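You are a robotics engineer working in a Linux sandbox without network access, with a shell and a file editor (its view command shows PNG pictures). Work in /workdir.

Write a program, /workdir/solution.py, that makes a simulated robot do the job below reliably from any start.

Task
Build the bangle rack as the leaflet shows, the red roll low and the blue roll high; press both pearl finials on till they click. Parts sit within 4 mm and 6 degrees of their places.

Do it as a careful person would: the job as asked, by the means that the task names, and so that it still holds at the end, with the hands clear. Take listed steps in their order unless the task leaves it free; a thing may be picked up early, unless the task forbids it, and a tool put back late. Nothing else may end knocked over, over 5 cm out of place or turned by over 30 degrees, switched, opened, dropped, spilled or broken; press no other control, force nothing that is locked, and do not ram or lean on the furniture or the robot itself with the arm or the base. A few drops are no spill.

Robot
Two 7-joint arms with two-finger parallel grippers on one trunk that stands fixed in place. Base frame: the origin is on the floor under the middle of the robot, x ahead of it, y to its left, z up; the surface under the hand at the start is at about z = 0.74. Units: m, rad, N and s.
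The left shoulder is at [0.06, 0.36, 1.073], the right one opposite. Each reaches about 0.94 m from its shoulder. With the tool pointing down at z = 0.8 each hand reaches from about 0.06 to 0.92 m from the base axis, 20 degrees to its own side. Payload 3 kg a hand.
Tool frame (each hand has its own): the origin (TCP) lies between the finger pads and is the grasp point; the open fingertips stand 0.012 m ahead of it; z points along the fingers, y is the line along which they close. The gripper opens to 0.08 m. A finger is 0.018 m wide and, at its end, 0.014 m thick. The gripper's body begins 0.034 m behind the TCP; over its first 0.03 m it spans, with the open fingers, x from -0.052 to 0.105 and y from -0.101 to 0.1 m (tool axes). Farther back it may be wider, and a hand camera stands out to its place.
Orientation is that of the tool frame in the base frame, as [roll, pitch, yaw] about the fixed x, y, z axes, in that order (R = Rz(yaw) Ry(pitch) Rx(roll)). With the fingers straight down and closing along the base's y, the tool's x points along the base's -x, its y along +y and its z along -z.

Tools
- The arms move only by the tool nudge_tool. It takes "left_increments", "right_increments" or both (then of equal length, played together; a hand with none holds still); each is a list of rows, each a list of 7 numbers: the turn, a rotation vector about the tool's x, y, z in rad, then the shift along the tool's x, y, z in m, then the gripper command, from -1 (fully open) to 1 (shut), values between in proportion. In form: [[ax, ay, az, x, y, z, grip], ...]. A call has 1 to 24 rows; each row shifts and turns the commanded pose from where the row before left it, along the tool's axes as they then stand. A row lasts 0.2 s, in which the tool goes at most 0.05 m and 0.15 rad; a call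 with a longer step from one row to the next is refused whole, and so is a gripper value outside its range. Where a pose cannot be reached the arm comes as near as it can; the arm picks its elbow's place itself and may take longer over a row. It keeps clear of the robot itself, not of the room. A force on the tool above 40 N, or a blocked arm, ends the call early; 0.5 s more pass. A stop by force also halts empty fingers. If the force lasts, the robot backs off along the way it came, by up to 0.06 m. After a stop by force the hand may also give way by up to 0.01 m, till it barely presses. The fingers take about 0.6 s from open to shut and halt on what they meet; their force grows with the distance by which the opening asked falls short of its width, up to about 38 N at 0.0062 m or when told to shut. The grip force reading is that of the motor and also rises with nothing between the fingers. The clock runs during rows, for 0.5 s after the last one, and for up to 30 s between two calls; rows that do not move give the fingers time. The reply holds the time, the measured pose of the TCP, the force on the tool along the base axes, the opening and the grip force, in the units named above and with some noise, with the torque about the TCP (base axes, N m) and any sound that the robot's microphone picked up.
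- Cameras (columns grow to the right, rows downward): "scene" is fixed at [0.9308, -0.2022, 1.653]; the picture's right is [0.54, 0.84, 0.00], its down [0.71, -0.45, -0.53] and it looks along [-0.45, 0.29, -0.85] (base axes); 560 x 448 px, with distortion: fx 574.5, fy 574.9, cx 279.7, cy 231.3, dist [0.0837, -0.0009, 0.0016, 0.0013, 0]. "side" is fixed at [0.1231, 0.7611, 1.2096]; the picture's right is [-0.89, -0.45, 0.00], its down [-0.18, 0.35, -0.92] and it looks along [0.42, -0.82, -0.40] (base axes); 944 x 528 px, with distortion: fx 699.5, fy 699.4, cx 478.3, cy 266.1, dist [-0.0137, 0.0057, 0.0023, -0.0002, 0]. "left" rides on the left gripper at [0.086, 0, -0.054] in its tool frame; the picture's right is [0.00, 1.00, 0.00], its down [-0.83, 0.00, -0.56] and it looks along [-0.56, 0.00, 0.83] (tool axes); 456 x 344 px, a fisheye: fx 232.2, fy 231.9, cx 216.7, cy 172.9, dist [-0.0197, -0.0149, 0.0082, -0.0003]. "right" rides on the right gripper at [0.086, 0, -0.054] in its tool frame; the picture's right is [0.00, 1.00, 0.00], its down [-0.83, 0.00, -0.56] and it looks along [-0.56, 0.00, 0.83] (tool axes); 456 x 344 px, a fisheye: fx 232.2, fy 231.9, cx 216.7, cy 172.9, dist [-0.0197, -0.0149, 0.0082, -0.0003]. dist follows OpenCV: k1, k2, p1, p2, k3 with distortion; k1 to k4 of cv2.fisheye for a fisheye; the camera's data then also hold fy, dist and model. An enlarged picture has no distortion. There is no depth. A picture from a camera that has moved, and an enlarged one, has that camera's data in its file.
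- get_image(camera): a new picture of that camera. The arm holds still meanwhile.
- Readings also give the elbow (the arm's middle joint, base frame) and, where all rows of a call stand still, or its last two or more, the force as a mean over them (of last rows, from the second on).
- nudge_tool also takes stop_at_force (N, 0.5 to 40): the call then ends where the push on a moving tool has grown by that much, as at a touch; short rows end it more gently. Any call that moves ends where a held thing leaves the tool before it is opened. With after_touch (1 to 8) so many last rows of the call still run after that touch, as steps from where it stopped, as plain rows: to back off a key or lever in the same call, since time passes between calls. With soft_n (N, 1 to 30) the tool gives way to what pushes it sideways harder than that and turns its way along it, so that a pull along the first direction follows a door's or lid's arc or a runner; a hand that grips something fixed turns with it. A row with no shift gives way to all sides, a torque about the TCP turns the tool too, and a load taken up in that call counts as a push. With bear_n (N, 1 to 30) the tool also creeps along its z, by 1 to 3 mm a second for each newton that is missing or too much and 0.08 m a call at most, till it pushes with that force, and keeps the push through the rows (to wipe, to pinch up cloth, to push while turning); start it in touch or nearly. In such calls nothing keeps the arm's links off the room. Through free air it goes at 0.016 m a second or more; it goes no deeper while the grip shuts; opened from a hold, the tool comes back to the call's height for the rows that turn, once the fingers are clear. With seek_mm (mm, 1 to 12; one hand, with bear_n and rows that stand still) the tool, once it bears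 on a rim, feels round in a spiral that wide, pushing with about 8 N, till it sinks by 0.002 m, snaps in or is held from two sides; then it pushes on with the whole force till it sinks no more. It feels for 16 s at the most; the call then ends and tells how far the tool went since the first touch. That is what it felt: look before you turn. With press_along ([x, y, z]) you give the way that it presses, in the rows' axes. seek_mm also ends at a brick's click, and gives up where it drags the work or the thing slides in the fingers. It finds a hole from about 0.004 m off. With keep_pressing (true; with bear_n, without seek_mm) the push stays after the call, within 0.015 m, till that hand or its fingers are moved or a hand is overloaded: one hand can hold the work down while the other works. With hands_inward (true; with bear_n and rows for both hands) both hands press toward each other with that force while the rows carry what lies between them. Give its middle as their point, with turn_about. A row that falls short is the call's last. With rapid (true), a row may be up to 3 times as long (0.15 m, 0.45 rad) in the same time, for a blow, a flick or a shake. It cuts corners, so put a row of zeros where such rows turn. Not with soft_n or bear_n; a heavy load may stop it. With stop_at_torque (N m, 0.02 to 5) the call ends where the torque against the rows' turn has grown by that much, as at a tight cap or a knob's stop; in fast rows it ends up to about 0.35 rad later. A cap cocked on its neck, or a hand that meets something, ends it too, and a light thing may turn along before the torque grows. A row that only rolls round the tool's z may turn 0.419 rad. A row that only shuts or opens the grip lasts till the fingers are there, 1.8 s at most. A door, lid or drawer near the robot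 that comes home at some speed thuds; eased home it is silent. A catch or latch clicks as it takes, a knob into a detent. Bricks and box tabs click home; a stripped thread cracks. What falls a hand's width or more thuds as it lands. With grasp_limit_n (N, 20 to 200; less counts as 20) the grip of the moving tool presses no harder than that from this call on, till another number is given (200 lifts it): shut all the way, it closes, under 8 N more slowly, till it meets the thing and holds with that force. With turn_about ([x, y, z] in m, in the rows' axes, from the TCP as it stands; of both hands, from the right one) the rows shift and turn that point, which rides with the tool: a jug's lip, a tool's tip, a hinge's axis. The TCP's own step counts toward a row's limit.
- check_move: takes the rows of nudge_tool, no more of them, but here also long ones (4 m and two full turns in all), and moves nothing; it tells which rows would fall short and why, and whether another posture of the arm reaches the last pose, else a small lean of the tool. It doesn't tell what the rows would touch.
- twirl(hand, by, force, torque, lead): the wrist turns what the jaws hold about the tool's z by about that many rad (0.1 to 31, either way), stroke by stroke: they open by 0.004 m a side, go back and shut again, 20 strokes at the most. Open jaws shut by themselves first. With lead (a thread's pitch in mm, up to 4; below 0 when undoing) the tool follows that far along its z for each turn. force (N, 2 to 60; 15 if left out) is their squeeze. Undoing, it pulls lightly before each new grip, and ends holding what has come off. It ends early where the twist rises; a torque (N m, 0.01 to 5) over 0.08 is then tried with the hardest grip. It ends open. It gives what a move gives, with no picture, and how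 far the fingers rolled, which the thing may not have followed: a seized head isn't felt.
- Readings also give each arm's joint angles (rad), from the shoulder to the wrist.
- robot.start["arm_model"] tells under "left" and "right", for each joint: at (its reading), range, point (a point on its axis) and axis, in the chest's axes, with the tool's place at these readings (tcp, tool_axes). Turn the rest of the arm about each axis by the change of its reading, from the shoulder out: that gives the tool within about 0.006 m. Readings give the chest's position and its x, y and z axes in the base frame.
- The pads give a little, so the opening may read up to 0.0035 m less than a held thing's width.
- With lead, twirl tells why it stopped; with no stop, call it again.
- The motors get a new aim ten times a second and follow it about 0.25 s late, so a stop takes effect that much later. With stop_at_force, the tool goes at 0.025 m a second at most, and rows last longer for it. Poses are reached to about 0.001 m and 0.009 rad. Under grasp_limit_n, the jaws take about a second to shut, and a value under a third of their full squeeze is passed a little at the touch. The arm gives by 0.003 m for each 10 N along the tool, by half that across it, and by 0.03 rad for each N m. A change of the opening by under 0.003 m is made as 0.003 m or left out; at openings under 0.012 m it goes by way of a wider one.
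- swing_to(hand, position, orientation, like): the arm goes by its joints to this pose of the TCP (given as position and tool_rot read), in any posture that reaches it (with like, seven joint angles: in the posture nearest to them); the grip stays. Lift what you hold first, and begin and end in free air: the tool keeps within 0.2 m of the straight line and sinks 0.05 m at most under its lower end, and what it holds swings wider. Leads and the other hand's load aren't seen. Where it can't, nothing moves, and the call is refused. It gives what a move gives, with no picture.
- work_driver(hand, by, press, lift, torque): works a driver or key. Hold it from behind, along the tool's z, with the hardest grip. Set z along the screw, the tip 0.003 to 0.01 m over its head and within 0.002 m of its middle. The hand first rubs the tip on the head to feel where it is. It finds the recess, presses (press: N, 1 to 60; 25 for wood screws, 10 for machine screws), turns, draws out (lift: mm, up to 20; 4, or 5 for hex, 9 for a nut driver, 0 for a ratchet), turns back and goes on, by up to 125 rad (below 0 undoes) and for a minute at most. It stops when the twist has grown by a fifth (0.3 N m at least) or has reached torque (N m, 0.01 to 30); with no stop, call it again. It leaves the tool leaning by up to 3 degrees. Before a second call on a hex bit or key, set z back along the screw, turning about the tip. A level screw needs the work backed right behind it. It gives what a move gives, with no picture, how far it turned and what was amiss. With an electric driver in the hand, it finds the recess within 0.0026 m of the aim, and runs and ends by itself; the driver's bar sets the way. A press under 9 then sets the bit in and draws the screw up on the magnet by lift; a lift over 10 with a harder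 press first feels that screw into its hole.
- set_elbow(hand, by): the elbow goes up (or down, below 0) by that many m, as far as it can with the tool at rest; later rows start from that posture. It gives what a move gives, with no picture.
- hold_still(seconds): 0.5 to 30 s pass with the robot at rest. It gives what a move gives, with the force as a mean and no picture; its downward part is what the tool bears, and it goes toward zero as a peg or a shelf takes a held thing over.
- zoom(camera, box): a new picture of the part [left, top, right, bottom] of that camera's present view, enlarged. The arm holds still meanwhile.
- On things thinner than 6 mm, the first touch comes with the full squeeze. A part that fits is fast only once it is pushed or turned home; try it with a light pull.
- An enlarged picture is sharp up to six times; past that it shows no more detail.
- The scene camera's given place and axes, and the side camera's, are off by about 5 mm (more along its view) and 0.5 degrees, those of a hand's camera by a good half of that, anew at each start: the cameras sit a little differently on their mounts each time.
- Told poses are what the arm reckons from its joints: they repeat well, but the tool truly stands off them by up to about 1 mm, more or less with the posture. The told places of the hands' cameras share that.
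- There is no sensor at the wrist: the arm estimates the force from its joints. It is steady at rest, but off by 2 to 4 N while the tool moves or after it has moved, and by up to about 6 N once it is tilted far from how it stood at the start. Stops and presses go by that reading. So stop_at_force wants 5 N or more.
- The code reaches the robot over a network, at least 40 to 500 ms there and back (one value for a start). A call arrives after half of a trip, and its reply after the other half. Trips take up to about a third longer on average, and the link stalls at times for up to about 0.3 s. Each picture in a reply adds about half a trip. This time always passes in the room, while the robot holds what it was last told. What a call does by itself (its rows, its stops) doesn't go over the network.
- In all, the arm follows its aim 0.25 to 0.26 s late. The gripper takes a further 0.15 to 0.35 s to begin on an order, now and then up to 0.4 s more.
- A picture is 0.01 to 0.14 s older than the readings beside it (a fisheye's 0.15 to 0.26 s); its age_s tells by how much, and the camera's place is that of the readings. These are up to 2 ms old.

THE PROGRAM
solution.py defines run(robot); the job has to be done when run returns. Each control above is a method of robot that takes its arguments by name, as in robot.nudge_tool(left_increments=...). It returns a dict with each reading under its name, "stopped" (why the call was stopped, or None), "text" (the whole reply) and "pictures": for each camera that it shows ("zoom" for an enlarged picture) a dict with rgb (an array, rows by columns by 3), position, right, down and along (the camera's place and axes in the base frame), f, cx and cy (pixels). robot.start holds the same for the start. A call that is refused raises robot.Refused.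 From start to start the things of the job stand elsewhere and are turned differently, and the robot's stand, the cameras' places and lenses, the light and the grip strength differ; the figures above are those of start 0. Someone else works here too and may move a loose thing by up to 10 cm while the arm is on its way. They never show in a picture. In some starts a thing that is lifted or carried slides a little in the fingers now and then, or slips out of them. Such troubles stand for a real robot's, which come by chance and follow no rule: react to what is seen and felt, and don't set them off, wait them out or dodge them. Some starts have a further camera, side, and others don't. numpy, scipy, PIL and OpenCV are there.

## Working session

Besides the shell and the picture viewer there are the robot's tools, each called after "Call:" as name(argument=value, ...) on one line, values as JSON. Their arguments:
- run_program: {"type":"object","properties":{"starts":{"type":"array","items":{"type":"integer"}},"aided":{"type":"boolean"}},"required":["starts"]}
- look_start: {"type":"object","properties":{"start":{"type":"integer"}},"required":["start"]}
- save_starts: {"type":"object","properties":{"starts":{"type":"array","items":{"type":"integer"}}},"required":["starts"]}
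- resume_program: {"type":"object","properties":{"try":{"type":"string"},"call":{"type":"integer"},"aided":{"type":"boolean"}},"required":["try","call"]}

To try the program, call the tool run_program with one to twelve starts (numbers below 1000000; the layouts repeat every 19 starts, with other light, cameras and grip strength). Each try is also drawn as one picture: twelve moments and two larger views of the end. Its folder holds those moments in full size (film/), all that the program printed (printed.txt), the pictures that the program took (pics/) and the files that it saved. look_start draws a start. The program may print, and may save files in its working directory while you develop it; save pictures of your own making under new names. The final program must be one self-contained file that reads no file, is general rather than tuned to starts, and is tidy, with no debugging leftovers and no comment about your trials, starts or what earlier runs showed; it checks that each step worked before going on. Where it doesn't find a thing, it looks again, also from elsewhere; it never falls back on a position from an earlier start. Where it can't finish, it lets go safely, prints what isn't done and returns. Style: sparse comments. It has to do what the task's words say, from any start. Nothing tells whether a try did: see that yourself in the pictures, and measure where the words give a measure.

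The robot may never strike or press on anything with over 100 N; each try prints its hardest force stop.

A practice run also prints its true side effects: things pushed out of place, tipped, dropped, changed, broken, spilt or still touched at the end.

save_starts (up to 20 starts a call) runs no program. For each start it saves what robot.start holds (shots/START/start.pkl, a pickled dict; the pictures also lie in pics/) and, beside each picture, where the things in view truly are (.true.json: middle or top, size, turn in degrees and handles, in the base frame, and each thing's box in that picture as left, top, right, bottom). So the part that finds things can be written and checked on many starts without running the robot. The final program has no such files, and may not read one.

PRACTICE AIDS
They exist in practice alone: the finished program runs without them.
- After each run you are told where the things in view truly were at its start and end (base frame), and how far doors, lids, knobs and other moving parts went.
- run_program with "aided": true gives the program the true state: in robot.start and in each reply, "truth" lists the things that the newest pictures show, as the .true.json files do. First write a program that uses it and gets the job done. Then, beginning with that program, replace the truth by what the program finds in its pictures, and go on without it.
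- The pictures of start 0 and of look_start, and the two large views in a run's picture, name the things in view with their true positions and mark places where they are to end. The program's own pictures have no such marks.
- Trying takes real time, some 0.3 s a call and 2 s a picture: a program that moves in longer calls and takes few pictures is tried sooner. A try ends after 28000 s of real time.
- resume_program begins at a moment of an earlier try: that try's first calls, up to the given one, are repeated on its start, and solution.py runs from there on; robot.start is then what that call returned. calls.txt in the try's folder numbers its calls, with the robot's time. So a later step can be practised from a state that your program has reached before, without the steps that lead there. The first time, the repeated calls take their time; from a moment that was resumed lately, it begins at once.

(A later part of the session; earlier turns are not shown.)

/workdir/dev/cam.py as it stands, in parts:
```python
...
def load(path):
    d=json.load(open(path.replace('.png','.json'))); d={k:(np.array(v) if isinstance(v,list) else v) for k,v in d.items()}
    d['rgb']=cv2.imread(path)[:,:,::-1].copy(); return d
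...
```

View /workdir/dev/v.png

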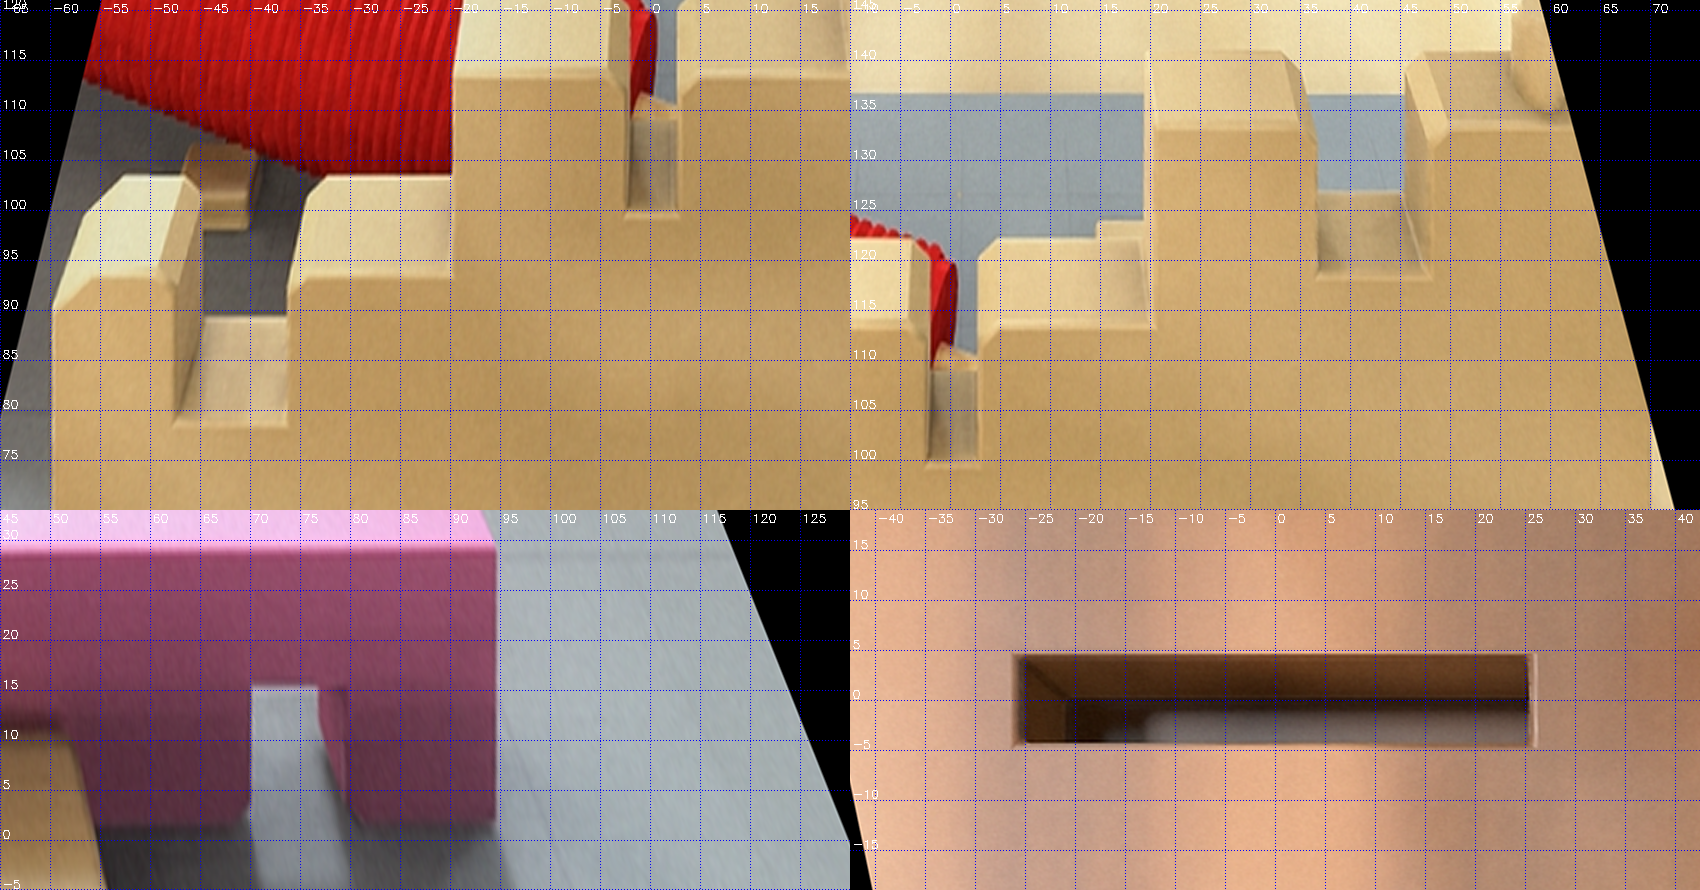

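```bash
cd /workdir/dev; python3 - <<'E'
import pickle,numpy as np
from scipy.spatial.transform import Rotation as Rot
for s in range(19):
    d=pickle.load(open(f'../shots/{s}/start.pkl','rb'))
    o=[]
    for h in ('left','right'):
        p=d['pictures'][h]; R=Rot.from_euler('xyz',d[h+'_tool_rot']).as_matrix()
        o+=[np.round(R.T@(p['position']-d[h+'_position']),4),np.round(R.T@p['along'],4),p['cx'],p['cy']]
    if s<6: print(s,*o, d['arm_model']['left']['point'][0])
E
cat > ../dev/leaf.py <<'E'
import json,glob
for s in range(19):
    th={}
    for f in sorted(glob.glob(f'../shots/{s}/pics/*.true.json')):
        for t in json.load(open(f))['things']: th[(t['name'],tuple(t['centre']))]=t
    P=[t for t in th.values() if t['name']=='rack plinth'][0]['centre']
    print(s,P[:2],[(t['name'][-7:],round((t['centre'][0]-P[0])*1e3),round((t['centre'][1]-P[1])*1e3),int(t['yaw']),t['tilt']) for k,t in sorted(th.items()) if t['name'] in('bangle rack leaflet','bangle roll','pearl finial')])
E
python3 leaf.py
```

```text
0 [ 0.0874 -0.0001 -0.0533] [-0.5624  0.0016  0.827 ] 216.7 172.9 [ 0.0861 -0.001  -0.0535] [-0.562   0.0036  0.8272] 216.7 172.9 [0.06, 0.36, 0.0]
1 [ 0.0853 -0.0006 -0.0535] [-0.5627 -0.001   0.8266] 216.7 172.9 [ 0.0855  0.0008 -0.0536] [-5.639e-01 -4.000e-04  8.259e-01] 216.7 172.9 [0.06, 0.36, 0.0]
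2 [ 0.0868 -0.0007 -0.0536] [-5.620e-01  4.000e-04  8.271e-01] 216.7 172.9 [ 0.0856 -0.0002 -0.0534] [-0.562  -0.0012  0.8272] 216.7 172.9 [0.06, 0.36, 0.0]
3 [ 0.0863 -0.0011 -0.0534] [-0.5623 -0.0009  0.8269] 216.7 172.9 [ 0.0853 -0.0001 -0.0534] [-5.627e-01 -7.000e-04  8.267e-01] 216.7 172.9 [0.06, 0.36, 0.0]
4 [ 0.0854 -0.0005 -0.0534] [-5.622e-01 -6.000e-04  8.270e-01] 216.7 172.9 [ 0.0855  0.0005 -0.0538] [-5.632e-01 -4.000e-04  8.263e-01] 216.7 172.9 [0.06, 0.36, 0.0]
5 [ 0.0853 -0.0004 -0.0537] [-0.5628  0.0013  0.8266] 216.7 172.9 [ 0.0858  0.0011 -0.0537] [-5.624e-01 -4.000e-04  8.268e-01] 216.7 172.9 [0.06, 0.36, 0.0]
0 [0.538, 0.04] [('leaflet', 305, 91, -89, 0), ('le roll', -30, 235, -15, 6), ('le roll', 3, -295, -95, 9), (' finial', -151, -7, 174, 0), (' finial', -135, -46, -99, 0)]
1 [0.538, 0.04] [('leaflet', 266, 63, -88, 0), ('le roll', -15, 267, 7, 0), ('le roll', -10, -210, -13, 0), (' finial', -178, 85, 56, 77), (' finial', 126, 196, -129, 0)]
2 [0.488, -0.01] [('leaflet', 313, -32, -97, 0), ('le roll', -111, -225, 56, 169), ('le roll', 65, 406, -16, 176), (' finial', -165, 62, -142, 120), (' finial', 25, -294, 60, 0)]
3 [0.538, -0.06] [('le roll', -95, 260, -123, 0), ('le roll', 20, -235, 0, 0), (' finial', -117, 130, -61, 0), (' finial', 4, -278, -60, 0)]
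4 [0.438, 0.04] [('leaflet', 280, -72, -87, 0), ('le roll', 36, -286, 70, 12), ('le roll', 95, 400, 169, 170), (' finial', -114, 219, 107, 0), (' finial', -94, -123, 69, 0)]
5 [0.488, -0.01] [('leaflet', 291, -74, -80, 0), ('le roll', -8, -292, -104, 9), ('le roll', 20, 235, 0, 0), (' finial', 1, 181, -12, 0), (' finial', 114, -52, -116, 0)]
6 [0.588, 0.04] [('leaflet', 289, -109, -101, 0), ('le roll', -79, 210, 97, 0), ('le roll', 26, -275, -105, 0), (' finial', -164, -255, 51, 120), (' finial', -129, 238, 4, 0)]
7 [0.488, 0.04] [('leaflet', 293, 41, -88, 0), ('le roll', -64, -246, -161, 14), ('le roll', -55, 358, -109, 120), (' finial', -124, -153, 97, 0), (' finial', 124, -176, -108, 0)]
8 [0.638, -0.06] [('le roll', -121, 430, -153, 78), ('le roll', -115, -264, 76, 0), (' finial', -138, 16, 39, 0), (' finial', 127, -192, 128, 0)]
9 [0.538, 0.04] [('leaflet', 288, 51, -97, 0), ('le roll', 88, 378, -61, 32), ('le roll', 111, -4, -88, 12), (' finial', -131, -132, -139, 0), (' finial', -7, -217, 15, 0)]
10 [0.588, -0.06] [('leaflet', 309, -12, -88, 0), ('le roll', -69, -249, -25, 0), ('le roll', 8, 253, 137, 0), (' finial', -139, 193, 142, 0), (' finial', -125, -122, 50, 0)]
11 [0.488, -0.01] [('leaflet', 313, 37, -84, 0), ('le roll', 67, 181, 0, 117), ('le roll', 119, -10, 87, 29), (' finial', -57, -174, -152, 0), (' finial', 3, 306, 59, 143)]
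12 [0.438, 0.04] [('leaflet', 276, -51, -84, 0), ('le roll', 38, 202, -175, 0), ('le roll', 47, -189, 169, 71), (' finial', -194, -164, 98, 120), (' finial', 103, 37, 31, 0)]
13 [0.588, -0.06] [('leaflet', 312, -61, -86, 0), ('le roll', -56, -200, -169, 27), ('le roll', -15, 196, 167, 34), (' finial', 67, -277, 154, 0), (' finial', 118, 28, 39, 0)]
14 [0.538, -0.06] [('leaflet', 317, 4, -106, 0), ('le roll', -102, 202, -177, 0), ('le roll', -10, -294, 82, 9), (' finial', -135, 64, 177, 0), (' finial', -116, -120, -72, 0)]
15 [0.638, -0.06] [('le roll', -66, -273, 87, 0), ('le roll', -48, 205, -12, 0), (' finial', 82, 321, 47, 120), (' finial', 110, -101, 60, 0)]
16 [0.538, 0.04] [('leaflet', 302, 55, -93, 0), ('le roll', -72, -269, 160, 11), ('le roll', 30, 227, -169, 2), (' finial', 8, 291, -104, 0), (' finial', 67, 124, -94, 0)]
17 [0.638, 0.04] [('le roll', 1, -394, 155, 130), ('le roll', 73, 274, 155, 11), (' finial', 122, -33, 151, 0), (' finial', 149, 88, -157, 15)]
18 [0.488, 0.04] [('leaflet', 271, -72, -89, 0), ('le roll', -106, -221, 115, 11), ('le roll', -67, 277, -5, 9), (' finial', -64, 186, 80, 0), (' finial', 165, 153, 116, 143)]
```

```bash
cd /workdir/dev; cat > s1_geom.py <<'E'
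"""Builds the bangle rack: ends into the plinth, tie rail, red roll, blue roll, two finials.

Places are kept in the board's frame: origin on the work board under the plinth's middle,
x away from the robot, y to its left, z up. Poses are 4 x 4 matrices.
"""
import cv2
import numpy as np
from scipy.spatial.transform import Rotation

MM = 1e-3
PI = np.pi
inv = np.linalg.inv
norm = np.linalg.norm

BOARD_HEIGHT = 0.752
TABLE = -12 * MM
PLINTH_TOP = 22 * MM
SLOT_Y = 75 * MM
TAB = 21 * MM
SEAT = PLINTH_TOP - TAB
PEG = np.array([60, 0, 141]) * MM
END_TOP = 133 * MM
RAIL_FLOOR = 99 * MM
RAIL_NOTCH = 14 * MM
ROLL_NOTCH = {'red': (-42 * MM, 78 * MM), 'blue': (42 * MM, 118 * MM)}
ROLL_R, ROLL_HALF, AXLE_R, AXLE_HALF = 15 * MM, 67 * MM, 5 * MM, 91 * MM
PEARL_R, PEARL_FLAT = 9 * MM, 7 * MM
TIP = 12 * MM


class Trouble(Exception):
    pass


# ---------------------------------------------------------------- geometry

def pose(p=(0, 0, 0), r=(0, 0, 0)):
    T = np.eye(4)
    T[:3, :3] = Rotation.from_rotvec(np.array(r, float)).as_matrix()
    T[:3, 3] = p
    return T


def pose6(x):
    return pose(x[:3], x[3:6])


def placed(x, y, z=0.0, yaw=0.0):
    return pose((x, y, z), (0, 0, yaw))


def turn_of(T):
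    return Rotation.from_matrix(T[:3, :3]).as_rotvec()


def apply(T, X):
    return np.asarray(X) @ T[:3, :3].T + T[:3, 3]


def unit(v):
    return v / np.maximum(norm(v, axis=-1, keepdims=True), 1e-12)


def wrap(a):
    return (a + PI) % (2 * PI) - PI


DOWN = pose(r=(0, PI, 0))


def hand_pose(p, yaw=0.0, lean=(0.0, 0.0)):
    """Fingers down, the camera looking along yaw; lean[1] < 0 points the fingers that way too."""
    return pose(p, (0, 0, yaw)) @ pose(r=(lean[0], lean[1], 0)) @ DOWN


class Boxes:
    """A set of oriented boxes."""

    def __init__(self, frames=(), halves=()):
        self.frames = np.array(frames, float).reshape(-1, 4, 4)
        self.halves = np.array(halves, float).reshape(-1, 3)

    @staticmethod
    def of(*spans):
        """From (x0, x1, y0, y1, z0, z1) in mm."""
        s = np.array(spans, float).reshape(-1, 3, 2) * MM
        return Boxes([pose(c) for c in s.mean(2)], np.abs(s[..., 1] - s[..., 0]) / 2)

    def __add__(self, other):
        return Boxes(np.concatenate([self.frames, other.frames]), np.concatenate([self.halves, other.halves]))

    def at(self, T):
        return Boxes(T @ self.frames, self.halves)

    def local(self, X):
        return (X[None] - self.frames[:, None, :3, 3]) @ self.frames[:, :3, :3]

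    def distance(self, X):
        if not len(self.halves):
            return np.full(len(X), 1.0)
        d = np.abs(self.local(X)) - self.halves[:, None]
        return (norm(np.maximum(d, 0), axis=2) + np.minimum(d.max(2), 0)).min(0)

    def hide(self, X, eye, shrink=0.6 * MM):
        if not len(self.halves):
            return np.zeros(len(X), bool)
        a = self.local(X)
        d = self.local(eye[None]) - a
        d[np.abs(d) < 1e-9] = 1e-9
        h = self.halves[:, None] - shrink
        t0, t1 = (-h - a) / d, (h - a) / d
        enter, leave = np.minimum(t0, t1).max(2), np.maximum(t0, t1).min(2)
        return ((enter < leave) & (leave > 0) & (enter < 1)).any(0)

    def skin(self, step):
        out = []
        for T, h in zip(self.frames, self.halves):
            axes = [np.linspace(-v, v, max(2, int(np.ceil(2 * v / step)) + 1)) for v in h]
            g = np.stack(np.meshgrid(*axes), -1).reshape(-1, 3)
            out.append(apply(T, g[(np.abs(g) > h - 1e-9).any(1)]))
        return np.concatenate(out)


class Shape:
    """A solid with points along its edges, for fitting to pictures."""

    def __init__(self, edges, boxes, step=3.0):
        self.boxes = boxes
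        rows = []
        for a, b, n1, n2 in edges:
            a, b = np.array(a, float), np.array(b, float)
            length = norm(b - a)
            if length < 4:
                continue
            spare = min(0.35, 2.0 / length)
            for t in np.linspace(spare, 1 - spare, max(2, int(length / step))):
                rows.append([(a + t * (b - a)) * MM, (b - a) / length, n1, n2])
        self.points, self.tangents, self.n1, self.n2 = np.array(rows, float).transpose(1, 0, 2)

    def outline(self, eye):
        return self.points, self.tangents

    def facing(self, eye):
        v = unit(eye - self.points)
        f1, f2 = np.sum(v * self.n1, 1), np.sum(v * self.n2, 1)
        return np.maximum(f1, f2) > 0.05


def plate_edges(corners, half):
    """Edges of a plate in the x-z plane; corners run anticlockwise."""
    c = np.array(corners, float)
    d = unit(np.roll(c, -1, 0) - c)
    out = np.stack([d[:, 1], 0 * d[:, 0], -d[:, 0]], 1)
    edges = []
    for i, (a, b) in enumerate(zip(c, np.roll(c, -1, 0))):
        edges += [((a[0], s * half, a[1]), (b[0], s * half, b[1]), out[i], (0, s, 0)) for s in (1, -1)]
        if d[i - 1, 0] * d[i, 1] - d[i - 1, 1] * d[i, 0] > 0.9:
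            edges.append(((a[0], -half, a[1]), (a[0], half, a[1]), out[i - 1], out[i]))
    return edges


def rim_edges(cx, cy, hx, hy, z):
    c = [(cx - hx, cy - hy, z), (cx + hx, cy - hy, z), (cx + hx, cy + hy, z), (cx - hx, cy + hy, z)]
    return [(c[i - 1], c[i], (0, 0, 1), (0, 0, 1)) for i in range(4)]


def notch(x, half, top, floor, bevel):
    return [(x + half + bevel, top), (x + half, top - np.sign(top - floor) * bevel), (x + half, floor),
            (x - half, floor), (x - half, top - np.sign(top - floor) * bevel), (x - half - bevel, top)]


PLINTH = Shape(rim_edges(0, 0, 70, 100, 22) + rim_edges(0, 75, 25.5, 4.5, 22) + rim_edges(0, -75, 25.5, 4.5, 22),
               Boxes.of((-70, 70, -100, 100, 0, 22)))
BOARD = Shape(rim_edges(0, 0, 140, 280, 0), Boxes.of((-140, 140, -280, 280, -12, 0)), step=8)
END = Shape(plate_edges([(-23, 0), (23, 0), (25, 2), (25, 21), (70, 21), (70, 130), (67, 133)]
                        + notch(42, 5.6, 133, 118, 1.7) + [(20, 133), (20, 113)]
                        + notch(0, 2.5, 113, 99, 1.7) + [(-20, 113), (-20, 93)]
                        + notch(-42, 5.6, 93, 78, 1.7) + [(-57, 93), (-60, 90), (-60, 21), (-25, 21), (-25, 2)], 4),
            Boxes.of((-25, 25, -4, 4, 0, 23), (-60, 70, -4, 4, 21, 78), (-60, -47.6, -4, 4, 76, 93),
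                     (-36.4, 70, -4, 4, 76, 93), (-20, 70, -4, 4, 91, 99), (-20, -2.5, -4, 4, 97, 113),
                     (2.5, 70, -4, 4, 97, 113), (20, 70, -4, 4, 111, 118), (20, 36.4, -4, 4, 116, 133),
                     (47.6, 70, -4, 4, 116, 133), (57.5, 62.5, -2.5, 2.5, 131, 141)))
RAIL = Shape(plate_edges([(-95, 0)] + notch(-75, 4.5, 0, 14, 1.7)[::-1] + notch(75, 4.5, 0, 14, 1.7)[::-1]
                         + [(95, 0), (95, 28), (-95, 28)], 2),
             Boxes.of((-95, 95, -2, 2, 14, 28), (-70.5, 70.5, -2, 2, 0, 16), (-95, -79.5, -2, 2, 0, 16),
                      (79.5, 95, -2, 2, 0, 16)))
FIXTURES = Boxes.of(*[(10, 70, s * 154.5, s * 166.5, 0, 18) for s in (1, -1)],
                    *[(10, 70, s * 133.5, s * 145.5, 0, 18) for s in (1, -1)],
                    *[(x, x + 8, s * 28, s * 52, 0, 12) for s in (1, -1) for x in (-120.5, -107.5)])


def gripper(width):
    """The hand as boxes in the tool frame."""
    w = width / MM / 2
    fingers = [span for s in (1, -1) for span in
               ((-9, 9, s * w, s * (w + 14), -9, 12), (-10.5, 10.5, s * (w + 3), s * (w + 27), -36, -9))]
    return Boxes.of(*fingers, (-32, 32, -101, 101, -105, -34), (-53, -20, -24, 24, -90, -34),
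                    (66, 106, -20, 20, -85, -34), (20, 80, -10, 10, -112, -62))
E
cat > s2_see.py <<'E'


# ---------------------------------------------------------------- pictures

class Eye:
    """A camera: the error of its mount, and the board's pose in the base frame as it reckons it."""

    def __init__(self, name, picture):
        self.name = name
        self.first = picture
        self.mount = np.eye(4)
        self.board = np.eye(4)


def told_pose(picture):
    u, _, v = np.linalg.svd(np.array([picture[k] for k in ('right', 'down', 'along')], float).T)
    T = np.eye(4)
    T[:3, :3], T[:3, 3] = u @ v, picture['position']
    return T


def lens(picture, c):
    """Pixels of points given in the camera's axes."""
    k = picture.get('dist')
    if k is not None and picture.get('model') == 'fisheye':
        r = np.hypot(c[..., 0], c[..., 1]) + 1e-12
        t = np.minimum(np.arctan2(r, c[..., 2]), 1.5)
        g = t * (1 + t ** 2 * (k[0] + t ** 2 * (k[1] + t ** 2 * (k[2] + t ** 2 * k[3])))) / r
        x, y = c[..., 0] * g, c[..., 1] * g
    else:
        z = np.maximum(c[..., 2], 1e-4)
        x, y = c[..., 0] / z, c[..., 1] / z
        if k is not None:
            r2 = np.minimum(x * x + y * y, 2.0)
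            g = 1 + r2 * (k[0] + r2 * (k[1] + r2 * k[4]))
            x, y = (x * g + 2 * k[2] * x * y + k[3] * (r2 + 2 * x * x),
                    y * g + k[2] * (r2 + 2 * y * y) + 2 * k[3] * x * y)
    shift = 0.0
    return np.stack([picture['f'] * x + picture['cx'] + shift,
                     picture.get('fy', picture['f']) * y + picture['cy'] + shift], -1)


class View:
    def __init__(self, eye, picture, hands=None, tool=None):
        self.eye, self.picture, self.tool = eye, picture, tool
        self.hands = hands or Boxes()
        self.told = told_pose(picture)
        self.rgb = np.asarray(picture['rgb'])[..., :3].astype(np.float32)
        self.soft = cv2.GaussianBlur(np.log(self.rgb + 25), (0, 0), 0.8)
        self.size = np.array(self.rgb.shape[1::-1])

    @property
    def camera(self):
        return inv(self.eye.board) @ self.told @ self.eye.mount

    @property
    def place(self):
        return self.camera[:3, 3]

    def project(self, X):
        return lens(self.picture, apply(inv(self.camera), X))

    def inside(self, q, margin=3):
        return (q >= margin).all(-1) & (q <= self.size - 1 - margin).all(-1)

    def scale(self, X):
        """Pixels per metre at X."""
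        c = apply(inv(self.camera), X)
        return self.picture['f'] / (norm(c, axis=-1) if self.picture.get('model') == 'fisheye' else c[..., 2])

    def sample(self, q, image=None):
        q = q.astype(np.float32)
        return cv2.remap(self.soft if image is None else image, q[..., 0], q[..., 1], cv2.INTER_LINEAR,
                         borderMode=cv2.BORDER_REPLICATE)

    def plan(self, xs, ys, z):
        """The picture laid out on a level plane (rows along x), and where it holds something."""
        X = np.stack(np.broadcast_arrays(xs[:, None], ys[None], z), -1)
        q = self.project(X)
        return self.sample(q, self.rgb), self.inside(q, 1)


def edge_search(view, q, normal, reach):
    """Offsets from q along the normals to the strongest edge nearby, and which of them are clear."""
    s = np.arange(-np.ceil(reach) - 1, np.ceil(reach) + 1.01, 0.5)
    tangent = normal[:, ::-1] * [1, -1]
    line = q[:, None] + s[None, :, None] * normal[:, None]
    profile = sum(view.sample(line + k * tangent[:, None]) for k in (-2, -1, 0, 1, 2)) / 5
    slope = profile[:, 2:] - profile[:, :-2]
    grey = slope.mean(2, keepdims=True)
    g = norm(grey + 2 * (slope - grey), axis=2)
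    s = s[1:-1]
    peak = (g[:, 1:-1] >= g[:, :-2]) & (g[:, 1:-1] >= g[:, 2:])
    worth = np.where(peak, np.sqrt(g[:, 1:-1]) * np.exp(-0.5 * (s[1:-1] / reach) ** 2), 0)
    k = worth.argmax(1) + 1
    i = np.arange(len(q))
    a, b, c = g[i, k - 1], g[i, k], g[i, k + 1]
    clear = peak[i, k - 1] & (b > 0.03)
    return s[k] + np.where(clear, 0.25 * (a - c) / np.minimum(a - 2 * b + c, -1e-6), 0), clear


class Fit:
    """Moves x till the shapes' edges lie on the pictures' edges.

    terms: (view, shape, between, blockers); between(x) is the shape's pose in the camera's axes.
    """

    def __init__(self, terms, sigma, reaches, start=None):
        sigma = np.array(sigma, float)
        x = np.zeros(len(sigma)) if start is None else np.array(start, float)
        for reach in reaches:
            found = [self.measure(term, x, reach) for term in terms]
            self.count = sum(f[0] for f in found)
            found = [f[1:] for f in found if len(f) > 1]
            if not found:
                self.x, self.share, self.spread = x, 0.0, sigma
                return
            soft = np.concatenate([np.maximum(reach * 0.3, 0.5 / f[5]) for f in found])
            for _ in range(3):
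                r = self.misses(found, x)
                J = np.stack([(self.misses(found, x + d) - r) / 1e-5 for d in np.eye(len(x)) * 1e-5], 1)
                w = 0.1 / (soft ** 2 + r ** 2)
                H = J.T @ (J * w[:, None]) + np.diag(sigma ** -2)
                x = x - np.linalg.solve(H, J.T @ (w * r) + x / sigma ** 2)
        self.x = x
        self.spread = np.sqrt(np.diag(inv(H)))
        self.rest = self.misses(found, x)
        near = np.concatenate([np.maximum(0.4 * MM, 0.9 / f[5]) for f in found])
        self.share = np.sum(np.abs(self.rest) < near) / max(self.count, 1)

    @staticmethod
    def measure(term, x, reach):
        view, shape, between, blockers = term
        T = between(x)
        eye = inv(T)[:3, 3]
        P, tangents = shape.outline(eye)
        c = apply(T, P)
        q = lens(view.picture, c)
        along = lens(view.picture, apply(T, P + tangents * MM)) - q
        camera = view.camera
        scale = view.picture['f'] / np.maximum(c[:, 2], 0.01)
        seen = shape.facing(eye) & view.inside(q, 5) & (c[:, 2] > 0.02) & (norm(along, axis=1) > 0.15 * MM * scale)
        i = np.flatnonzero(seen)
        i = i[~shape.boxes.hide(P[i], eye)]
        world = apply(camera, c[i])
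        i = i[~(blockers.hide(world, camera[:3, 3]) | view.hands.hide(world, camera[:3, 3], -1.5 * MM))]
        if len(i) < 3:
            return (len(i),)
        normal = unit(along[i])[:, ::-1] * [1, -1]
        offset, clear = edge_search(view, q[i], normal, max(1.5, reach * np.median(scale[i])))
        hit = q[i] + offset[:, None] * normal
        return len(i), view, shape, between, i[clear], (hit[clear], normal[clear]), scale[i][clear]

    @staticmethod
    def misses(found, x):
        out = []
        for view, shape, between, i, (hit, normal), scale in found:
            T = between(x)
            P = shape.outline(inv(T)[:3, 3])[0][i]
            out.append(np.sum((lens(view.picture, apply(T, P)) - hit) * normal, 1) / scale)
        return np.concatenate(out)


def reaches_from(first):
    steps = [first]
    while steps[-1] > 0.7 * MM:
        steps.append(steps[-1] * 0.65)
    return [first] + steps + steps[-1:]


def fit_part(views, shape, guess, sigma, reach, blockers, pivot=(0, 0, 0), start=None):
    """The pose of one part near a guess; sigma is in the part's axes, turns are about the pivot."""
    about = guess @ pose(pivot)
    back = pose(-np.array(pivot, float))
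    terms = [(v, shape, lambda x, C=inv(v.camera) @ about: C @ pose6(x) @ back, blockers) for v in views]
    fit = Fit(terms, sigma, reaches_from(reach), start)
    fit.pose = about @ pose6(fit.x) @ back
    return fit


def tints(rgb):
    log = np.log(rgb + 8)
    return np.stack([log[..., 0] - log[..., 2], log[..., 0] - log[..., 1]], -1).astype(np.float32)


def match_board(view, xs, ys, yaws):
    """Best (score, pose) of the board by its colours, among middles on the grid xs, ys."""
    step = xs[1] - xs[0]
    n = int(0.2 / step)
    pad = np.arange(-n, n + 1) * step
    wide = [np.concatenate([v[0] + pad[:n], v, v[-1] + pad[n + 1:]]) for v in (xs, ys)]
    plan, there = view.plan(wide[0], wide[1], 0.6 * PLINTH_TOP)
    image = np.clip(tints(plan), -0.5, 1.3)
    image[~there] = np.median(image[there], 0) if there.any() else 0
    best = (-1.0, np.eye(4))
    for yaw in yaws:
        u = pad[:, None] * np.cos(yaw) + pad[None] * np.sin(yaw)
        v = -pad[:, None] * np.sin(yaw) + pad[None] * np.cos(yaw)
        model = np.zeros(u.shape + (2,), np.float32)
        model[np.abs(u) > 0.14] = 0.5, 0.18
        model[(np.abs(u) < 0.07) & (np.abs(v) < 0.1)] = 0.8, 0.5
        model[(np.abs(u + 0.11) < 0.004) & (np.abs(v) < 0.095)] = 0.2, 0.6
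        mask = ((np.abs(u) < 0.155) & (np.abs(v) < 0.128)).astype(np.float32)
        score = np.nan_to_num(cv2.matchTemplate(image, model, cv2.TM_CCOEFF_NORMED, mask=mask), posinf=0, neginf=0)
        i, j = np.unravel_index(score.argmax(), score.shape)
        if score[i, j] > best[0]:
            best = (score[i, j], placed(xs[i], ys[j], 0, yaw))
    return best
E
cat > t1.py <<'E'
import pickle,json,time
exec(open('s1_geom.py').read()); exec(open('s2_see.py').read())
for s in range(19):
    d=pickle.load(open(f'../shots/{s}/start.pkl','rb'))
    tr=[t for t in json.load(open(f'../shots/{s}/pics/000_scene.true.json'))['things']+json.load(open(f'../shots/{s}/pics/000_side.true.json'))['things'] if t['name']=='rack plinth'][0]['centre']
    e=Eye('scene',d['pictures']['scene']); e.board=placed(0,0,BOARD_HEIGHT); v=View(e,e.first)
    t=time.time()
    sc,T=match_board(v,np.arange(0.3,0.8,0.004),np.arange(-0.3,0.3,0.004),np.radians(np.arange(-40,41,4)))
    e.board=e.board@T
    terms=[(v,sh,lambda x,C=inv(v.camera):C@pose6(x),Boxes()) for sh in (PLINTH,BOARD)]
    f=Fit(terms,[.01,.01,.007,.009,.009,.05],reaches_from(0.008))
    e.board=e.board@pose6(f.x)
    print(s,round(sc,2),np.round((T[:2,3]-tr[:2])*1e3),np.round(turn_of(T)[2],2),np.round((e.board[:3,3]-[*tr[:2],0.752])*1e3),np.round(turn_of(e.board),3),round(f.share,2),round(time.time()-t,2))
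E
python3 t1.py
```

```text
0 0.67 [14.  4.] 0.0 [  5.   6. -10.] [ 0.002 -0.007  0.003] 0.99 0.3
1 0.94 [-2.  0.] 0.0 [ -1.   1. -10.] [0.003 0.007 0.002] 0.89 0.3
2 0.74 [-12. -14.] 0.0 [-12.  -8.  -3.] [-0.004  0.003  0.007] 0.73 0.28
3 0.94 [ 2. -8.] 0.0 [ 1. -7. -1.] [-0.004  0.002 -0.004] 0.96 0.28
4 0.92 [-10.   0.] 0.0 [-9.  2. -2.] [0.002 0.002 0.006] 0.98 0.28
5 0.93 [-12.   2.] 0.0 [-8.  0. -9.] [-0.002  0.009 -0.001] 0.94 0.29
6 0.92 [ 8. -4.] 0.0 [ 8. -4.  0.] [-0.003 -0.002  0.003] 0.84 0.29
7 0.93 [-8.  0.] 0.0 [ -4.  -1. -12.] [-0.002  0.003 -0.006] 0.92 0.29
8 0.89 [-2. 12.] 0.0 [-3. 13. -3.] [0.003 0.004 0.002] 0.88 0.28
9 0.81 [-2.  8.] 0.0 [-4.  4.  3.] [-0.002  0.001 -0.001] 0.89 0.28
10 0.93 [ 0. -8.] 0.0 [  1.  -7. -12.] [-0.004  0.    -0.006] 0.87 0.28
11 0.85 [ 8. -2.] 0.0 [ 8. -3.  1.] [ 0.001 -0.    -0.007] 0.94 0.29
12 0.93 [-2.  0.] 0.0 [-0. -0.  3.] [-0.     0.001  0.   ] 0.97 0.28
13 0.94 [12.  4.] 0.0 [12.  4. -8.] [ 0.004 -0.002  0.013] 0.96 0.29
14 0.87 [-2.  4.] 0.0 [-4.  4.  4.] [ 0.002 -0.003  0.01 ] 0.97 0.29
15 0.92 [-2.  0.] 0.0 [-2.  1.  3.] [0.004 0.001 0.001] 0.85 0.3
16 0.92 [  2. -16.] 0.0 [  3. -15.  -3.] [-0.007  0.001 -0.006] 0.92 0.3
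17 0.91 [2. 0.] 0.0 [ 2. -3. -2.] [-0.002  0.002  0.   ] 0.86 0.3
18 0.91 [12.  0.] 0.0 [15.  0. -3.] [-0.001 -0.008 -0.001] 0.95 0.3
```

```bash
cd /workdir/dev; cat > s3_arm.py <<'E'


# ---------------------------------------------------------------- arms

class Rig:
    """The link to the robot, with its newest readings."""

    def __init__(self, robot):
        self.robot = robot
        self.state = dict(robot.start)
        self.scene = Eye('scene', robot.start['pictures']['scene'])
        self.arms = [Arm(self, 'left', 1), Arm(self, 'right', -1)]
        self.settled = False

    def call(self, control, **arguments):
        reply = getattr(self.robot, control)(**arguments)
        if 'left_position' in reply:
            self.state.update(reply)
        return reply

    def settle(self, seconds=0.5):
        self.call('hold_still', seconds=seconds)
        self.settled = True

    def picture(self, eye, box=None):
        if not self.settled:
            self.settle()
        if box is None:
            picture = self.call('get_image', camera=eye.name)['pictures'][eye.name]
        else:
            picture = self.call('zoom', camera=eye.name, box=[int(v) for v in box])['pictures']['zoom']
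        hands = Boxes()
        for arm in self.arms:
            hands += gripper(arm.width).at(arm.tool) if arm.eye is not eye else arm.own_boxes()
        return View(eye, picture, hands)

    def close_up(self, eye, camera, points, least):
        """An enlarged picture that holds the points; camera is the eye's present pose."""
        q = lens(eye.first, apply(inv(camera), np.reshape(points, (-1, 3))))
        size = np.array(eye.first['rgb'].shape[1::-1])
        middle = np.clip((q.min(0) + q.max(0)) / 2, least / 2, size - least / 2)
        half = np.maximum((q.max(0) - q.min(0)) / 2 + 3, least / 2)
        return self.picture(eye, [*np.maximum(middle - half, 0), *np.minimum(middle + half, size)])


class Arm:
    def __init__(self, rig, name, side):
        self.rig, self.name, self.side = rig, name, side
        self.eye = Eye(name, rig.state['pictures'][name])
        self.aim = self.told
        self.camera_in_tool = inv(self.told) @ told_pose(self.eye.first)
        self.shoulder = np.add(rig.state['chest position'], rig.state['arm_model'][name]['point'][0])
        self.squeeze = -1.0

    def read(self, what):
        return self.rig.state[self.name + '_' + what]

    @property
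    def told(self):
        T = np.eye(4)
        T[:3, :3], T[:3, 3] = Rotation.from_euler('xyz', self.read('tool_rot')).as_matrix(), self.read('position')
        return T

    @property
    def tool(self):
        return inv(self.eye.board) @ self.told

    @property
    def goal(self):
        return inv(self.eye.board) @ self.aim

    @property
    def width(self):
        return self.read('width')

    @property
    def force(self):
        return np.array(self.read('contact_force'))

    def own_boxes(self):
        hand = gripper(self.width)
        return Boxes(hand.frames[:5], hand.halves[:5]).at(self.tool)

    def camera_at(self, T):
        return T @ self.camera_in_tool @ self.eye.mount

    def look(self, points=None, least=60):
        if points is None:
            view = self.rig.picture(self.eye)
        else:
            view = self.rig.close_up(self.eye, self.camera_at(self.tool), points, least)
        view.tool = view.camera @ inv(self.camera_in_tool @ self.eye.mount)
        return view

    def coordinates(self, T):
        """Place, yaw and lean of a pose, with the yaw counted within the wrist's range."""
        M = T @ inv(DOWN)
        q = Rotation.from_matrix(M[:3, :3]).as_quat()
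        yaw = 2 * np.arctan2(q[2], q[3])
        lean = turn_of(placed(0, 0, 0, -yaw) @ M)[:2]
        middle = self.easy_yaw(T[:3, 3])
        return np.array([*T[:3, 3], middle + wrap(yaw - middle), *lean])

    def easy_yaw(self, p):
        out = p - apply(inv(self.eye.board), self.shoulder)
        return np.arctan2(out[1], out[0]) - 0.8 * self.side

    def twist(self, T):
        return abs(self.coordinates(T)[3] - self.easy_yaw(T[:3, 3]))

    def path(self, start, targets, step, turn):
        poses = []
        a = self.coordinates(start)
        for target in targets:
            b = self.coordinates(target)
            n = int(max(1, np.ceil(norm(b[:3] - a[:3]) / step), np.ceil(norm(b[3:] - a[3:]) / turn)))
            poses += [hand_pose(c[:3], c[3], c[4:]) for c in np.linspace(a, b, n + 1)[1:]]
            a = b
        return poses

    def rows(self, poses):
        steps = [inv(a) @ b for a, b in zip([self.goal] + poses, poses)]
        return [[float(v) for v in (*turn_of(s), *s[:3, 3], self.squeeze)] for s in steps]

    def can_reach(self, *targets):
        poses = self.path(self.goal, targets, 0.25, 0.9)
        try:
            reply = self.rig.call('check_move', **{self.name + '_increments': self.rows(poses)[:24]})
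        except self.rig.robot.Refused:
            return False
        return 'fall short' not in reply['text']

    def send(self, rows, **options):
        self.rig.settled = False
        return self.rig.call('nudge_tool', **{self.name + '_increments': rows}, **options)

    def move(self, *targets, step=0.035, turn=0.14, **options):
        """Through the targets; gives the reason if the move was stopped."""
        poses = self.path(self.goal, targets, step, turn)
        for i in range(0, len(poses), 24):
            part = poses[i:i + 24]
            reply = self.send(self.rows(part), **options)
            if reply['stopped']:
                self.aim = self.told
                return reply['stopped']
            self.aim = self.eye.board @ part[-1]
        return None

    def astray(self):
        off = inv(self.aim) @ self.told
        return norm(off[:3, 3]) > 2 * MM or norm(turn_of(off)) > 0.02

    def go(self, *targets, **options):
        """A move through free air that has to arrive."""
        for _ in range(3):
            stop = self.move(*targets, **options)
            if stop:
                raise Trouble('the %s hand was stopped: %s' % (self.name, stop))
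            if self.astray():
                self.rig.settle()
            if not self.astray():
                return
            self.aim, targets = self.told, targets[-1:]
        raise Trouble('the %s hand does not reach its aim' % self.name)

    def jaws(self, width, **options):
        self.squeeze = float(np.clip(1 - width / 0.04, -1, 1))
        self.send([[0.0] * 6 + [self.squeeze]], **options)
        return self.width

    def calibrate(self):
        """Finds the camera's mount and the board's place from several sides of the plinth."""
        views = []
        for yaw, lean, z in ((0, 0, 0.21), (-1.5, 0, 0.2), (-3.0, 0, 0.22), (-1.5, -0.45, 0.21), (0, -0.3, 0.2)):
            yaw *= self.side
            back = 0.22 * lean
            self.go(hand_pose((back * np.cos(yaw), back * np.sin(yaw), z), yaw, (0, lean)))
            if not views:
                wide = self.look()
                self.camera_in_tool = inv(self.told) @ wide.told
                grid = np.arange(-0.05, 0.05, 0.002)
                score, shift = match_board(wide, grid, grid, np.radians([-3, 0, 3]))
                if score < 0.5:
                    raise Trouble('the plinth is not where the scene camera saw it')
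                self.eye.board = self.eye.board @ shift
            views.append(self.look(PLINTH.points * [1.15, 1.1, 1]))
        board = self.eye.board
        terms = [(v, PLINTH, lambda x, C=inv(v.told) @ board: inv(pose6(x[6:])) @ C @ pose6(x[:6]), Boxes())
                 for v in views]
        fit = Fit(terms, [.01, .01, .01, .004, .004, .03] + [.004] * 3 + [.007] * 3, reaches_from(9 * MM))
        if fit.share < 0.6:
            raise Trouble('the %s camera does not make out the plinth' % self.name)
        self.eye.board, self.eye.mount = board @ pose6(fit.x[:6]), pose6(fit.x[6:])
        return fit
E
cat > dbg.py <<'E'


import pickle as _pickle, time as _time
LOG = []
def fmt(T):
    return '%s %s' % (np.round(T[:3, 3] * 1e3, 1), np.round(turn_of(T) * 1e3))
class Spy:
    def __init__(self, robot):
        self._r = robot; self.start = robot.start; self.Refused = robot.Refused; self.n = 0; self.truth = robot.start.get('truth')
    def __getattr__(self, name):
        def f(**k):
            self.n += 1
            r = getattr(self._r, name)(**k)
            if r.get('truth'): self.truth = r['truth']
            if name not in ('zoom', 'get_image', 'check_move'):
                known = ('t:', 'left', 'right', 'chest')
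                extra = [l for l in r['text'].split('\n') if not l.startswith(known)]
                if extra or r['stopped']: print('   #%d' % self.n, name, r['stopped'], extra)
            return r
        return f
_picture = Rig.picture
def _logged(self, eye, box=None):
    v = _picture(self, eye, box)
    LOG.append(dict(n=getattr(self.robot, 'n', 0), cam=eye.name, picture=v.picture, board=eye.board.copy(), mount=eye.mount.copy(), hands=(v.hands.frames, v.hands.halves),
                    arms={a.name: (a.tool, a.width, a.camera_in_tool, a.eye.board.copy(), a.eye.mount.copy()) for a in self.arms}, truth=getattr(self.robot, 'truth', None)))
    return v
Rig.picture = _logged
def save_log():
    _pickle.dump(LOG, open('log.pkl', 'wb'))
E
cat > e3.py <<'E'
def find_board(rig):
    e=rig.scene; e.board=placed(0,0,BOARD_HEIGHT); v=View(e,e.first)
    sc,T=match_board(v,np.arange(0.3,0.8,0.004),np.arange(-0.3,0.3,0.004),np.radians(np.arange(-40,41,4)))
    e.board=e.board@T
    for a in rig.arms: a.eye.board=e.board.copy()
def park(a):
    a.go(inv(a.eye.board)@hand_pose((0.38,0.45*a.side,1.07)))
def run(robot):
    robot=Spy(robot); rig=Rig(robot); find_board(rig)
    P=np.array([t for t in robot.truth if t['name']=='rack plinth'][0]['centre'])-[0,0,0.011]
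    for a in rig.arms: park(a)
    for a in rig.arms:
        f=a.calibrate()
        print(a.name,'board',fmt(pose(-P)@a.eye.board),'mount',fmt(a.eye.mount),'share',round(f.share,2),'med',round(np.median(abs(f.rest))*1e3,3),'cit',fmt(a.camera_in_tool))
        park(a)
    print(robot.n)
    save_log()
E
cat s1_geom.py s2_see.py s3_arm.py dbg.py e3.py > ../solution.py
```

```text
(no output)
```

Call:
run_program(starts=[0,4,8,17], aided=true)

```text
start 0: the program ran to its end; ended at 62 s after 37 calls; force stops 0; side effects: none; picture: runs/006_start0/film.png
truly, at the start (base frame, m): rack end middle [0.583, 0.19, 0.822], turned -90.0 degrees; rack end middle [0.573, -0.11, 0.822], turned 90.0 degrees; tie rail middle [0.428, 0.04, 0.766], turned -90.0 degrees; bangle roll middle [0.508, 0.275, 0.771], turned -15.0 degrees; bangle roll middle [0.541, -0.255, 0.765], turned -95.0 degrees; pearl finial middle [0.387, 0.033, 0.748], turned 174.0 degrees; pearl finial middle [0.403, -0.006, 0.76], turned -99.0 degrees; rack plinth middle [0.538, 0.04, 0.763], turned -90.0 degrees; grey work board middle [0.538, 0.04, 0.755], turned -90.0 degrees; bangle rack leaflet middle [0.843, 0.131, 0.873], turned -89.0 degrees
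truly, at the end (base frame, m): rack end middle [0.583, 0.19, 0.822], turned -90.0 degrees; rack end middle [0.573, -0.11, 0.822], turned 90.0 degrees; tie rail middle [0.428, 0.04, 0.766], turned -90.0 degrees; bangle roll middle [0.508, 0.275, 0.771], turned -15.0 degrees; bangle roll middle [0.541, -0.255, 0.765], turned -95.0 degrees; pearl finial middle [0.387, 0.033, 0.748], turned 174.0 degrees; pearl finial middle [0.403, -0.006, 0.76], turned -99.0 degrees
left board [-1.9  1.9  1. ] [ 1.  4. -2.] mount [1.2 2.7 3.8] [-2. -6.  2.] share 0.91 med 0.167 cit [ 87.3  -0.2 -53.8] [-470. -466. 1520.]
right board [-0.3 -0.1  0.1] [2. 3. 1.] mount [-0.1 -1.4  2.6] [-4. -4. -2.] share 0.96 med 0.112 cit [ 86.3  -0.9 -53.7] [-470. -465. 1520.]
37

start 4: the program ran to its end; ended at 68 s after 36 calls; force stops 0; side effects: none; picture: runs/006_start4/film.png
truly, at the start (base frame, m): rack end middle [0.483, 0.19, 0.822], turned -90.0 degrees; rack end middle [0.473, -0.11, 0.822], turned 90.0 degrees; tie rail middle [0.328, 0.04, 0.766], turned -90.0 degrees; bangle roll middle [0.533, 0.44, 0.755], turned 169.0 degrees; bangle roll middle [0.474, -0.246, 0.766], turned 70.0 degrees; pearl finial middle [0.324, 0.259, 0.76], turned 107.0 degrees; pearl finial middle [0.344, -0.083, 0.76], turned 69.0 degrees; bangle rack leaflet middle [0.718, -0.032, 0.873], turned -87.0 degrees; rack plinth middle [0.438, 0.04, 0.763], turned -90.0 degrees; grey work board middle [0.438, 0.04, 0.755], turned -90.0 degrees
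truly, at the end (base frame, m): rack end middle [0.483, 0.19, 0.822], turned -90.0 degrees; rack end middle [0.473, -0.11, 0.822], turned 90.0 degrees; tie rail middle [0.328, 0.04, 0.766], turned -90.0 degrees; bangle roll middle [0.533, 0.44, 0.755], turned 169.0 degrees; bangle roll middle [0.474, -0.246, 0.766], turned 70.0 degrees; pearl finial middle [0.324, 0.259, 0.76], turned 107.0 degrees; pearl finial middle [0.344, -0.083, 0.76], turned 69.0 degrees; thin bangle middle [0.558, 0.72, 0.757], turned -90.0 degrees
left board [ 0.6 -0.3 -2. ] [  0.   0. -10.] mount [-1.3 -1.1 -0.8] [-6. -4.  8.] share 0.94 med 0.156 cit [ 85.3  -0.4 -53.6] [-468. -468. 1521.]
right board [ 1.1  1.1 -0.6] [ 0. -1.  4.] mount [-0.9 -0.3 -3.8] [ 1.  2. -3.] share 0.9 med 0.138 cit [ 85.5   0.3 -53.6] [-469. -468. 1519.]
36

start 8: the program ran to its end; ended at 58 s after 36 calls; force stops 0; side effects: none; picture: runs/006_start8/film.png
truly, at the start (base frame, m): rack end middle [0.683, 0.09, 0.822], turned -90.0 degrees; rack end middle [0.673, -0.21, 0.822], turned 90.0 degrees; tie rail middle [0.528, -0.06, 0.766], turned -90.0 degrees; bangle roll middle [0.517, 0.37, 0.755], turned -153.0 degrees; bangle roll middle [0.523, -0.324, 0.767], turned 76.0 degrees; pearl finial middle [0.5, -0.044, 0.76], turned 39.0 degrees; pearl finial middle [0.765, -0.252, 0.76], turned 128.0 degrees; rack plinth middle [0.638, -0.06, 0.763], turned -90.0 degrees; grey work board middle [0.638, -0.06, 0.755], turned -90.0 degrees
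truly, at the end (base frame, m): rack end middle [0.683, 0.09, 0.822], turned -90.0 degrees; rack end middle [0.673, -0.21, 0.822], turned 90.0 degrees; tie rail middle [0.528, -0.06, 0.766], turned -90.0 degrees; bangle roll middle [0.517, 0.37, 0.755], turned -153.0 degrees; bangle roll middle [0.523, -0.324, 0.767], turned 76.0 degrees; pearl finial middle [0.5, -0.044, 0.76], turned 39.0 degrees; pearl finial middle [0.765, -0.252, 0.76], turned 128.0 degrees
left board [-0.4  0.1 -0.3] [ 0.  1. 10.] mount [-0.7 -0.2  2.1] [-5.  6. -3.] share 0.97 med 0.15 cit [ 86.3   1.  -53.2] [-467. -469. 1518.]
right board [-1.5  0.  -1. ] [ 0.  0. -8.] mount [ 4.4 -1.6  1.5] [-0.  0.  7.] share 0.87 med 0.186 cit [ 86.9  -0.  -53.7] [-467. -468. 1519.]
36

start 17: the program ran to its end; ended at 57 s after 36 calls; force stops 0; side effects: none; picture: runs/006_start17/film.png
truly, at the start (base frame, m): rack end middle [0.683, 0.19, 0.822], turned -90.0 degrees; rack end middle [0.673, -0.11, 0.822], turned 90.0 degrees; tie rail middle [0.528, 0.04, 0.766], turned -90.0 degrees; bangle roll middle [0.711, 0.314, 0.767], turned 155.0 degrees; bangle roll middle [0.639, -0.354, 0.755], turned 155.0 degrees; pearl finial middle [0.787, 0.128, 0.749], turned -157.0 degrees; pearl finial middle [0.76, 0.007, 0.76], turned 151.0 degrees; rack plinth middle [0.638, 0.04, 0.763], turned -90.0 degrees; grey work board middle [0.638, 0.04, 0.755], turned -90.0 degrees
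truly, at the end (base frame, m): rack end middle [0.683, 0.19, 0.822], turned -90.0 degrees; rack end middle [0.673, -0.11, 0.822], turned 90.0 degrees; tie rail middle [0.528, 0.04, 0.766], turned -90.0 degrees; bangle roll middle [0.711, 0.314, 0.767], turned 155.0 degrees; bangle roll middle [0.639, -0.354, 0.755], turned 155.0 degrees; pearl finial middle [0.787, 0.128, 0.749], turned -157.0 degrees; pearl finial middle [0.76, 0.007, 0.76], turned 151.0 degrees
left board [ 0.6  0.8 -0.5] [ 0. -1.  5.] mount [-1.3 -2.2 -1.8] [-3.  2.  3.] share 0.81 med 0.175 cit [ 85.6   0.4 -53.9] [-469. -468. 1521.]
right board [-0.2  0.7 -0.2] [-0. -1. -5.] mount [-1.8  2.1  0.8] [-1. -1.  4.] share 0.94 med 0.132 cit [ 86.6   0.5 -53.8] [-469. -469. 1520.]
36
```

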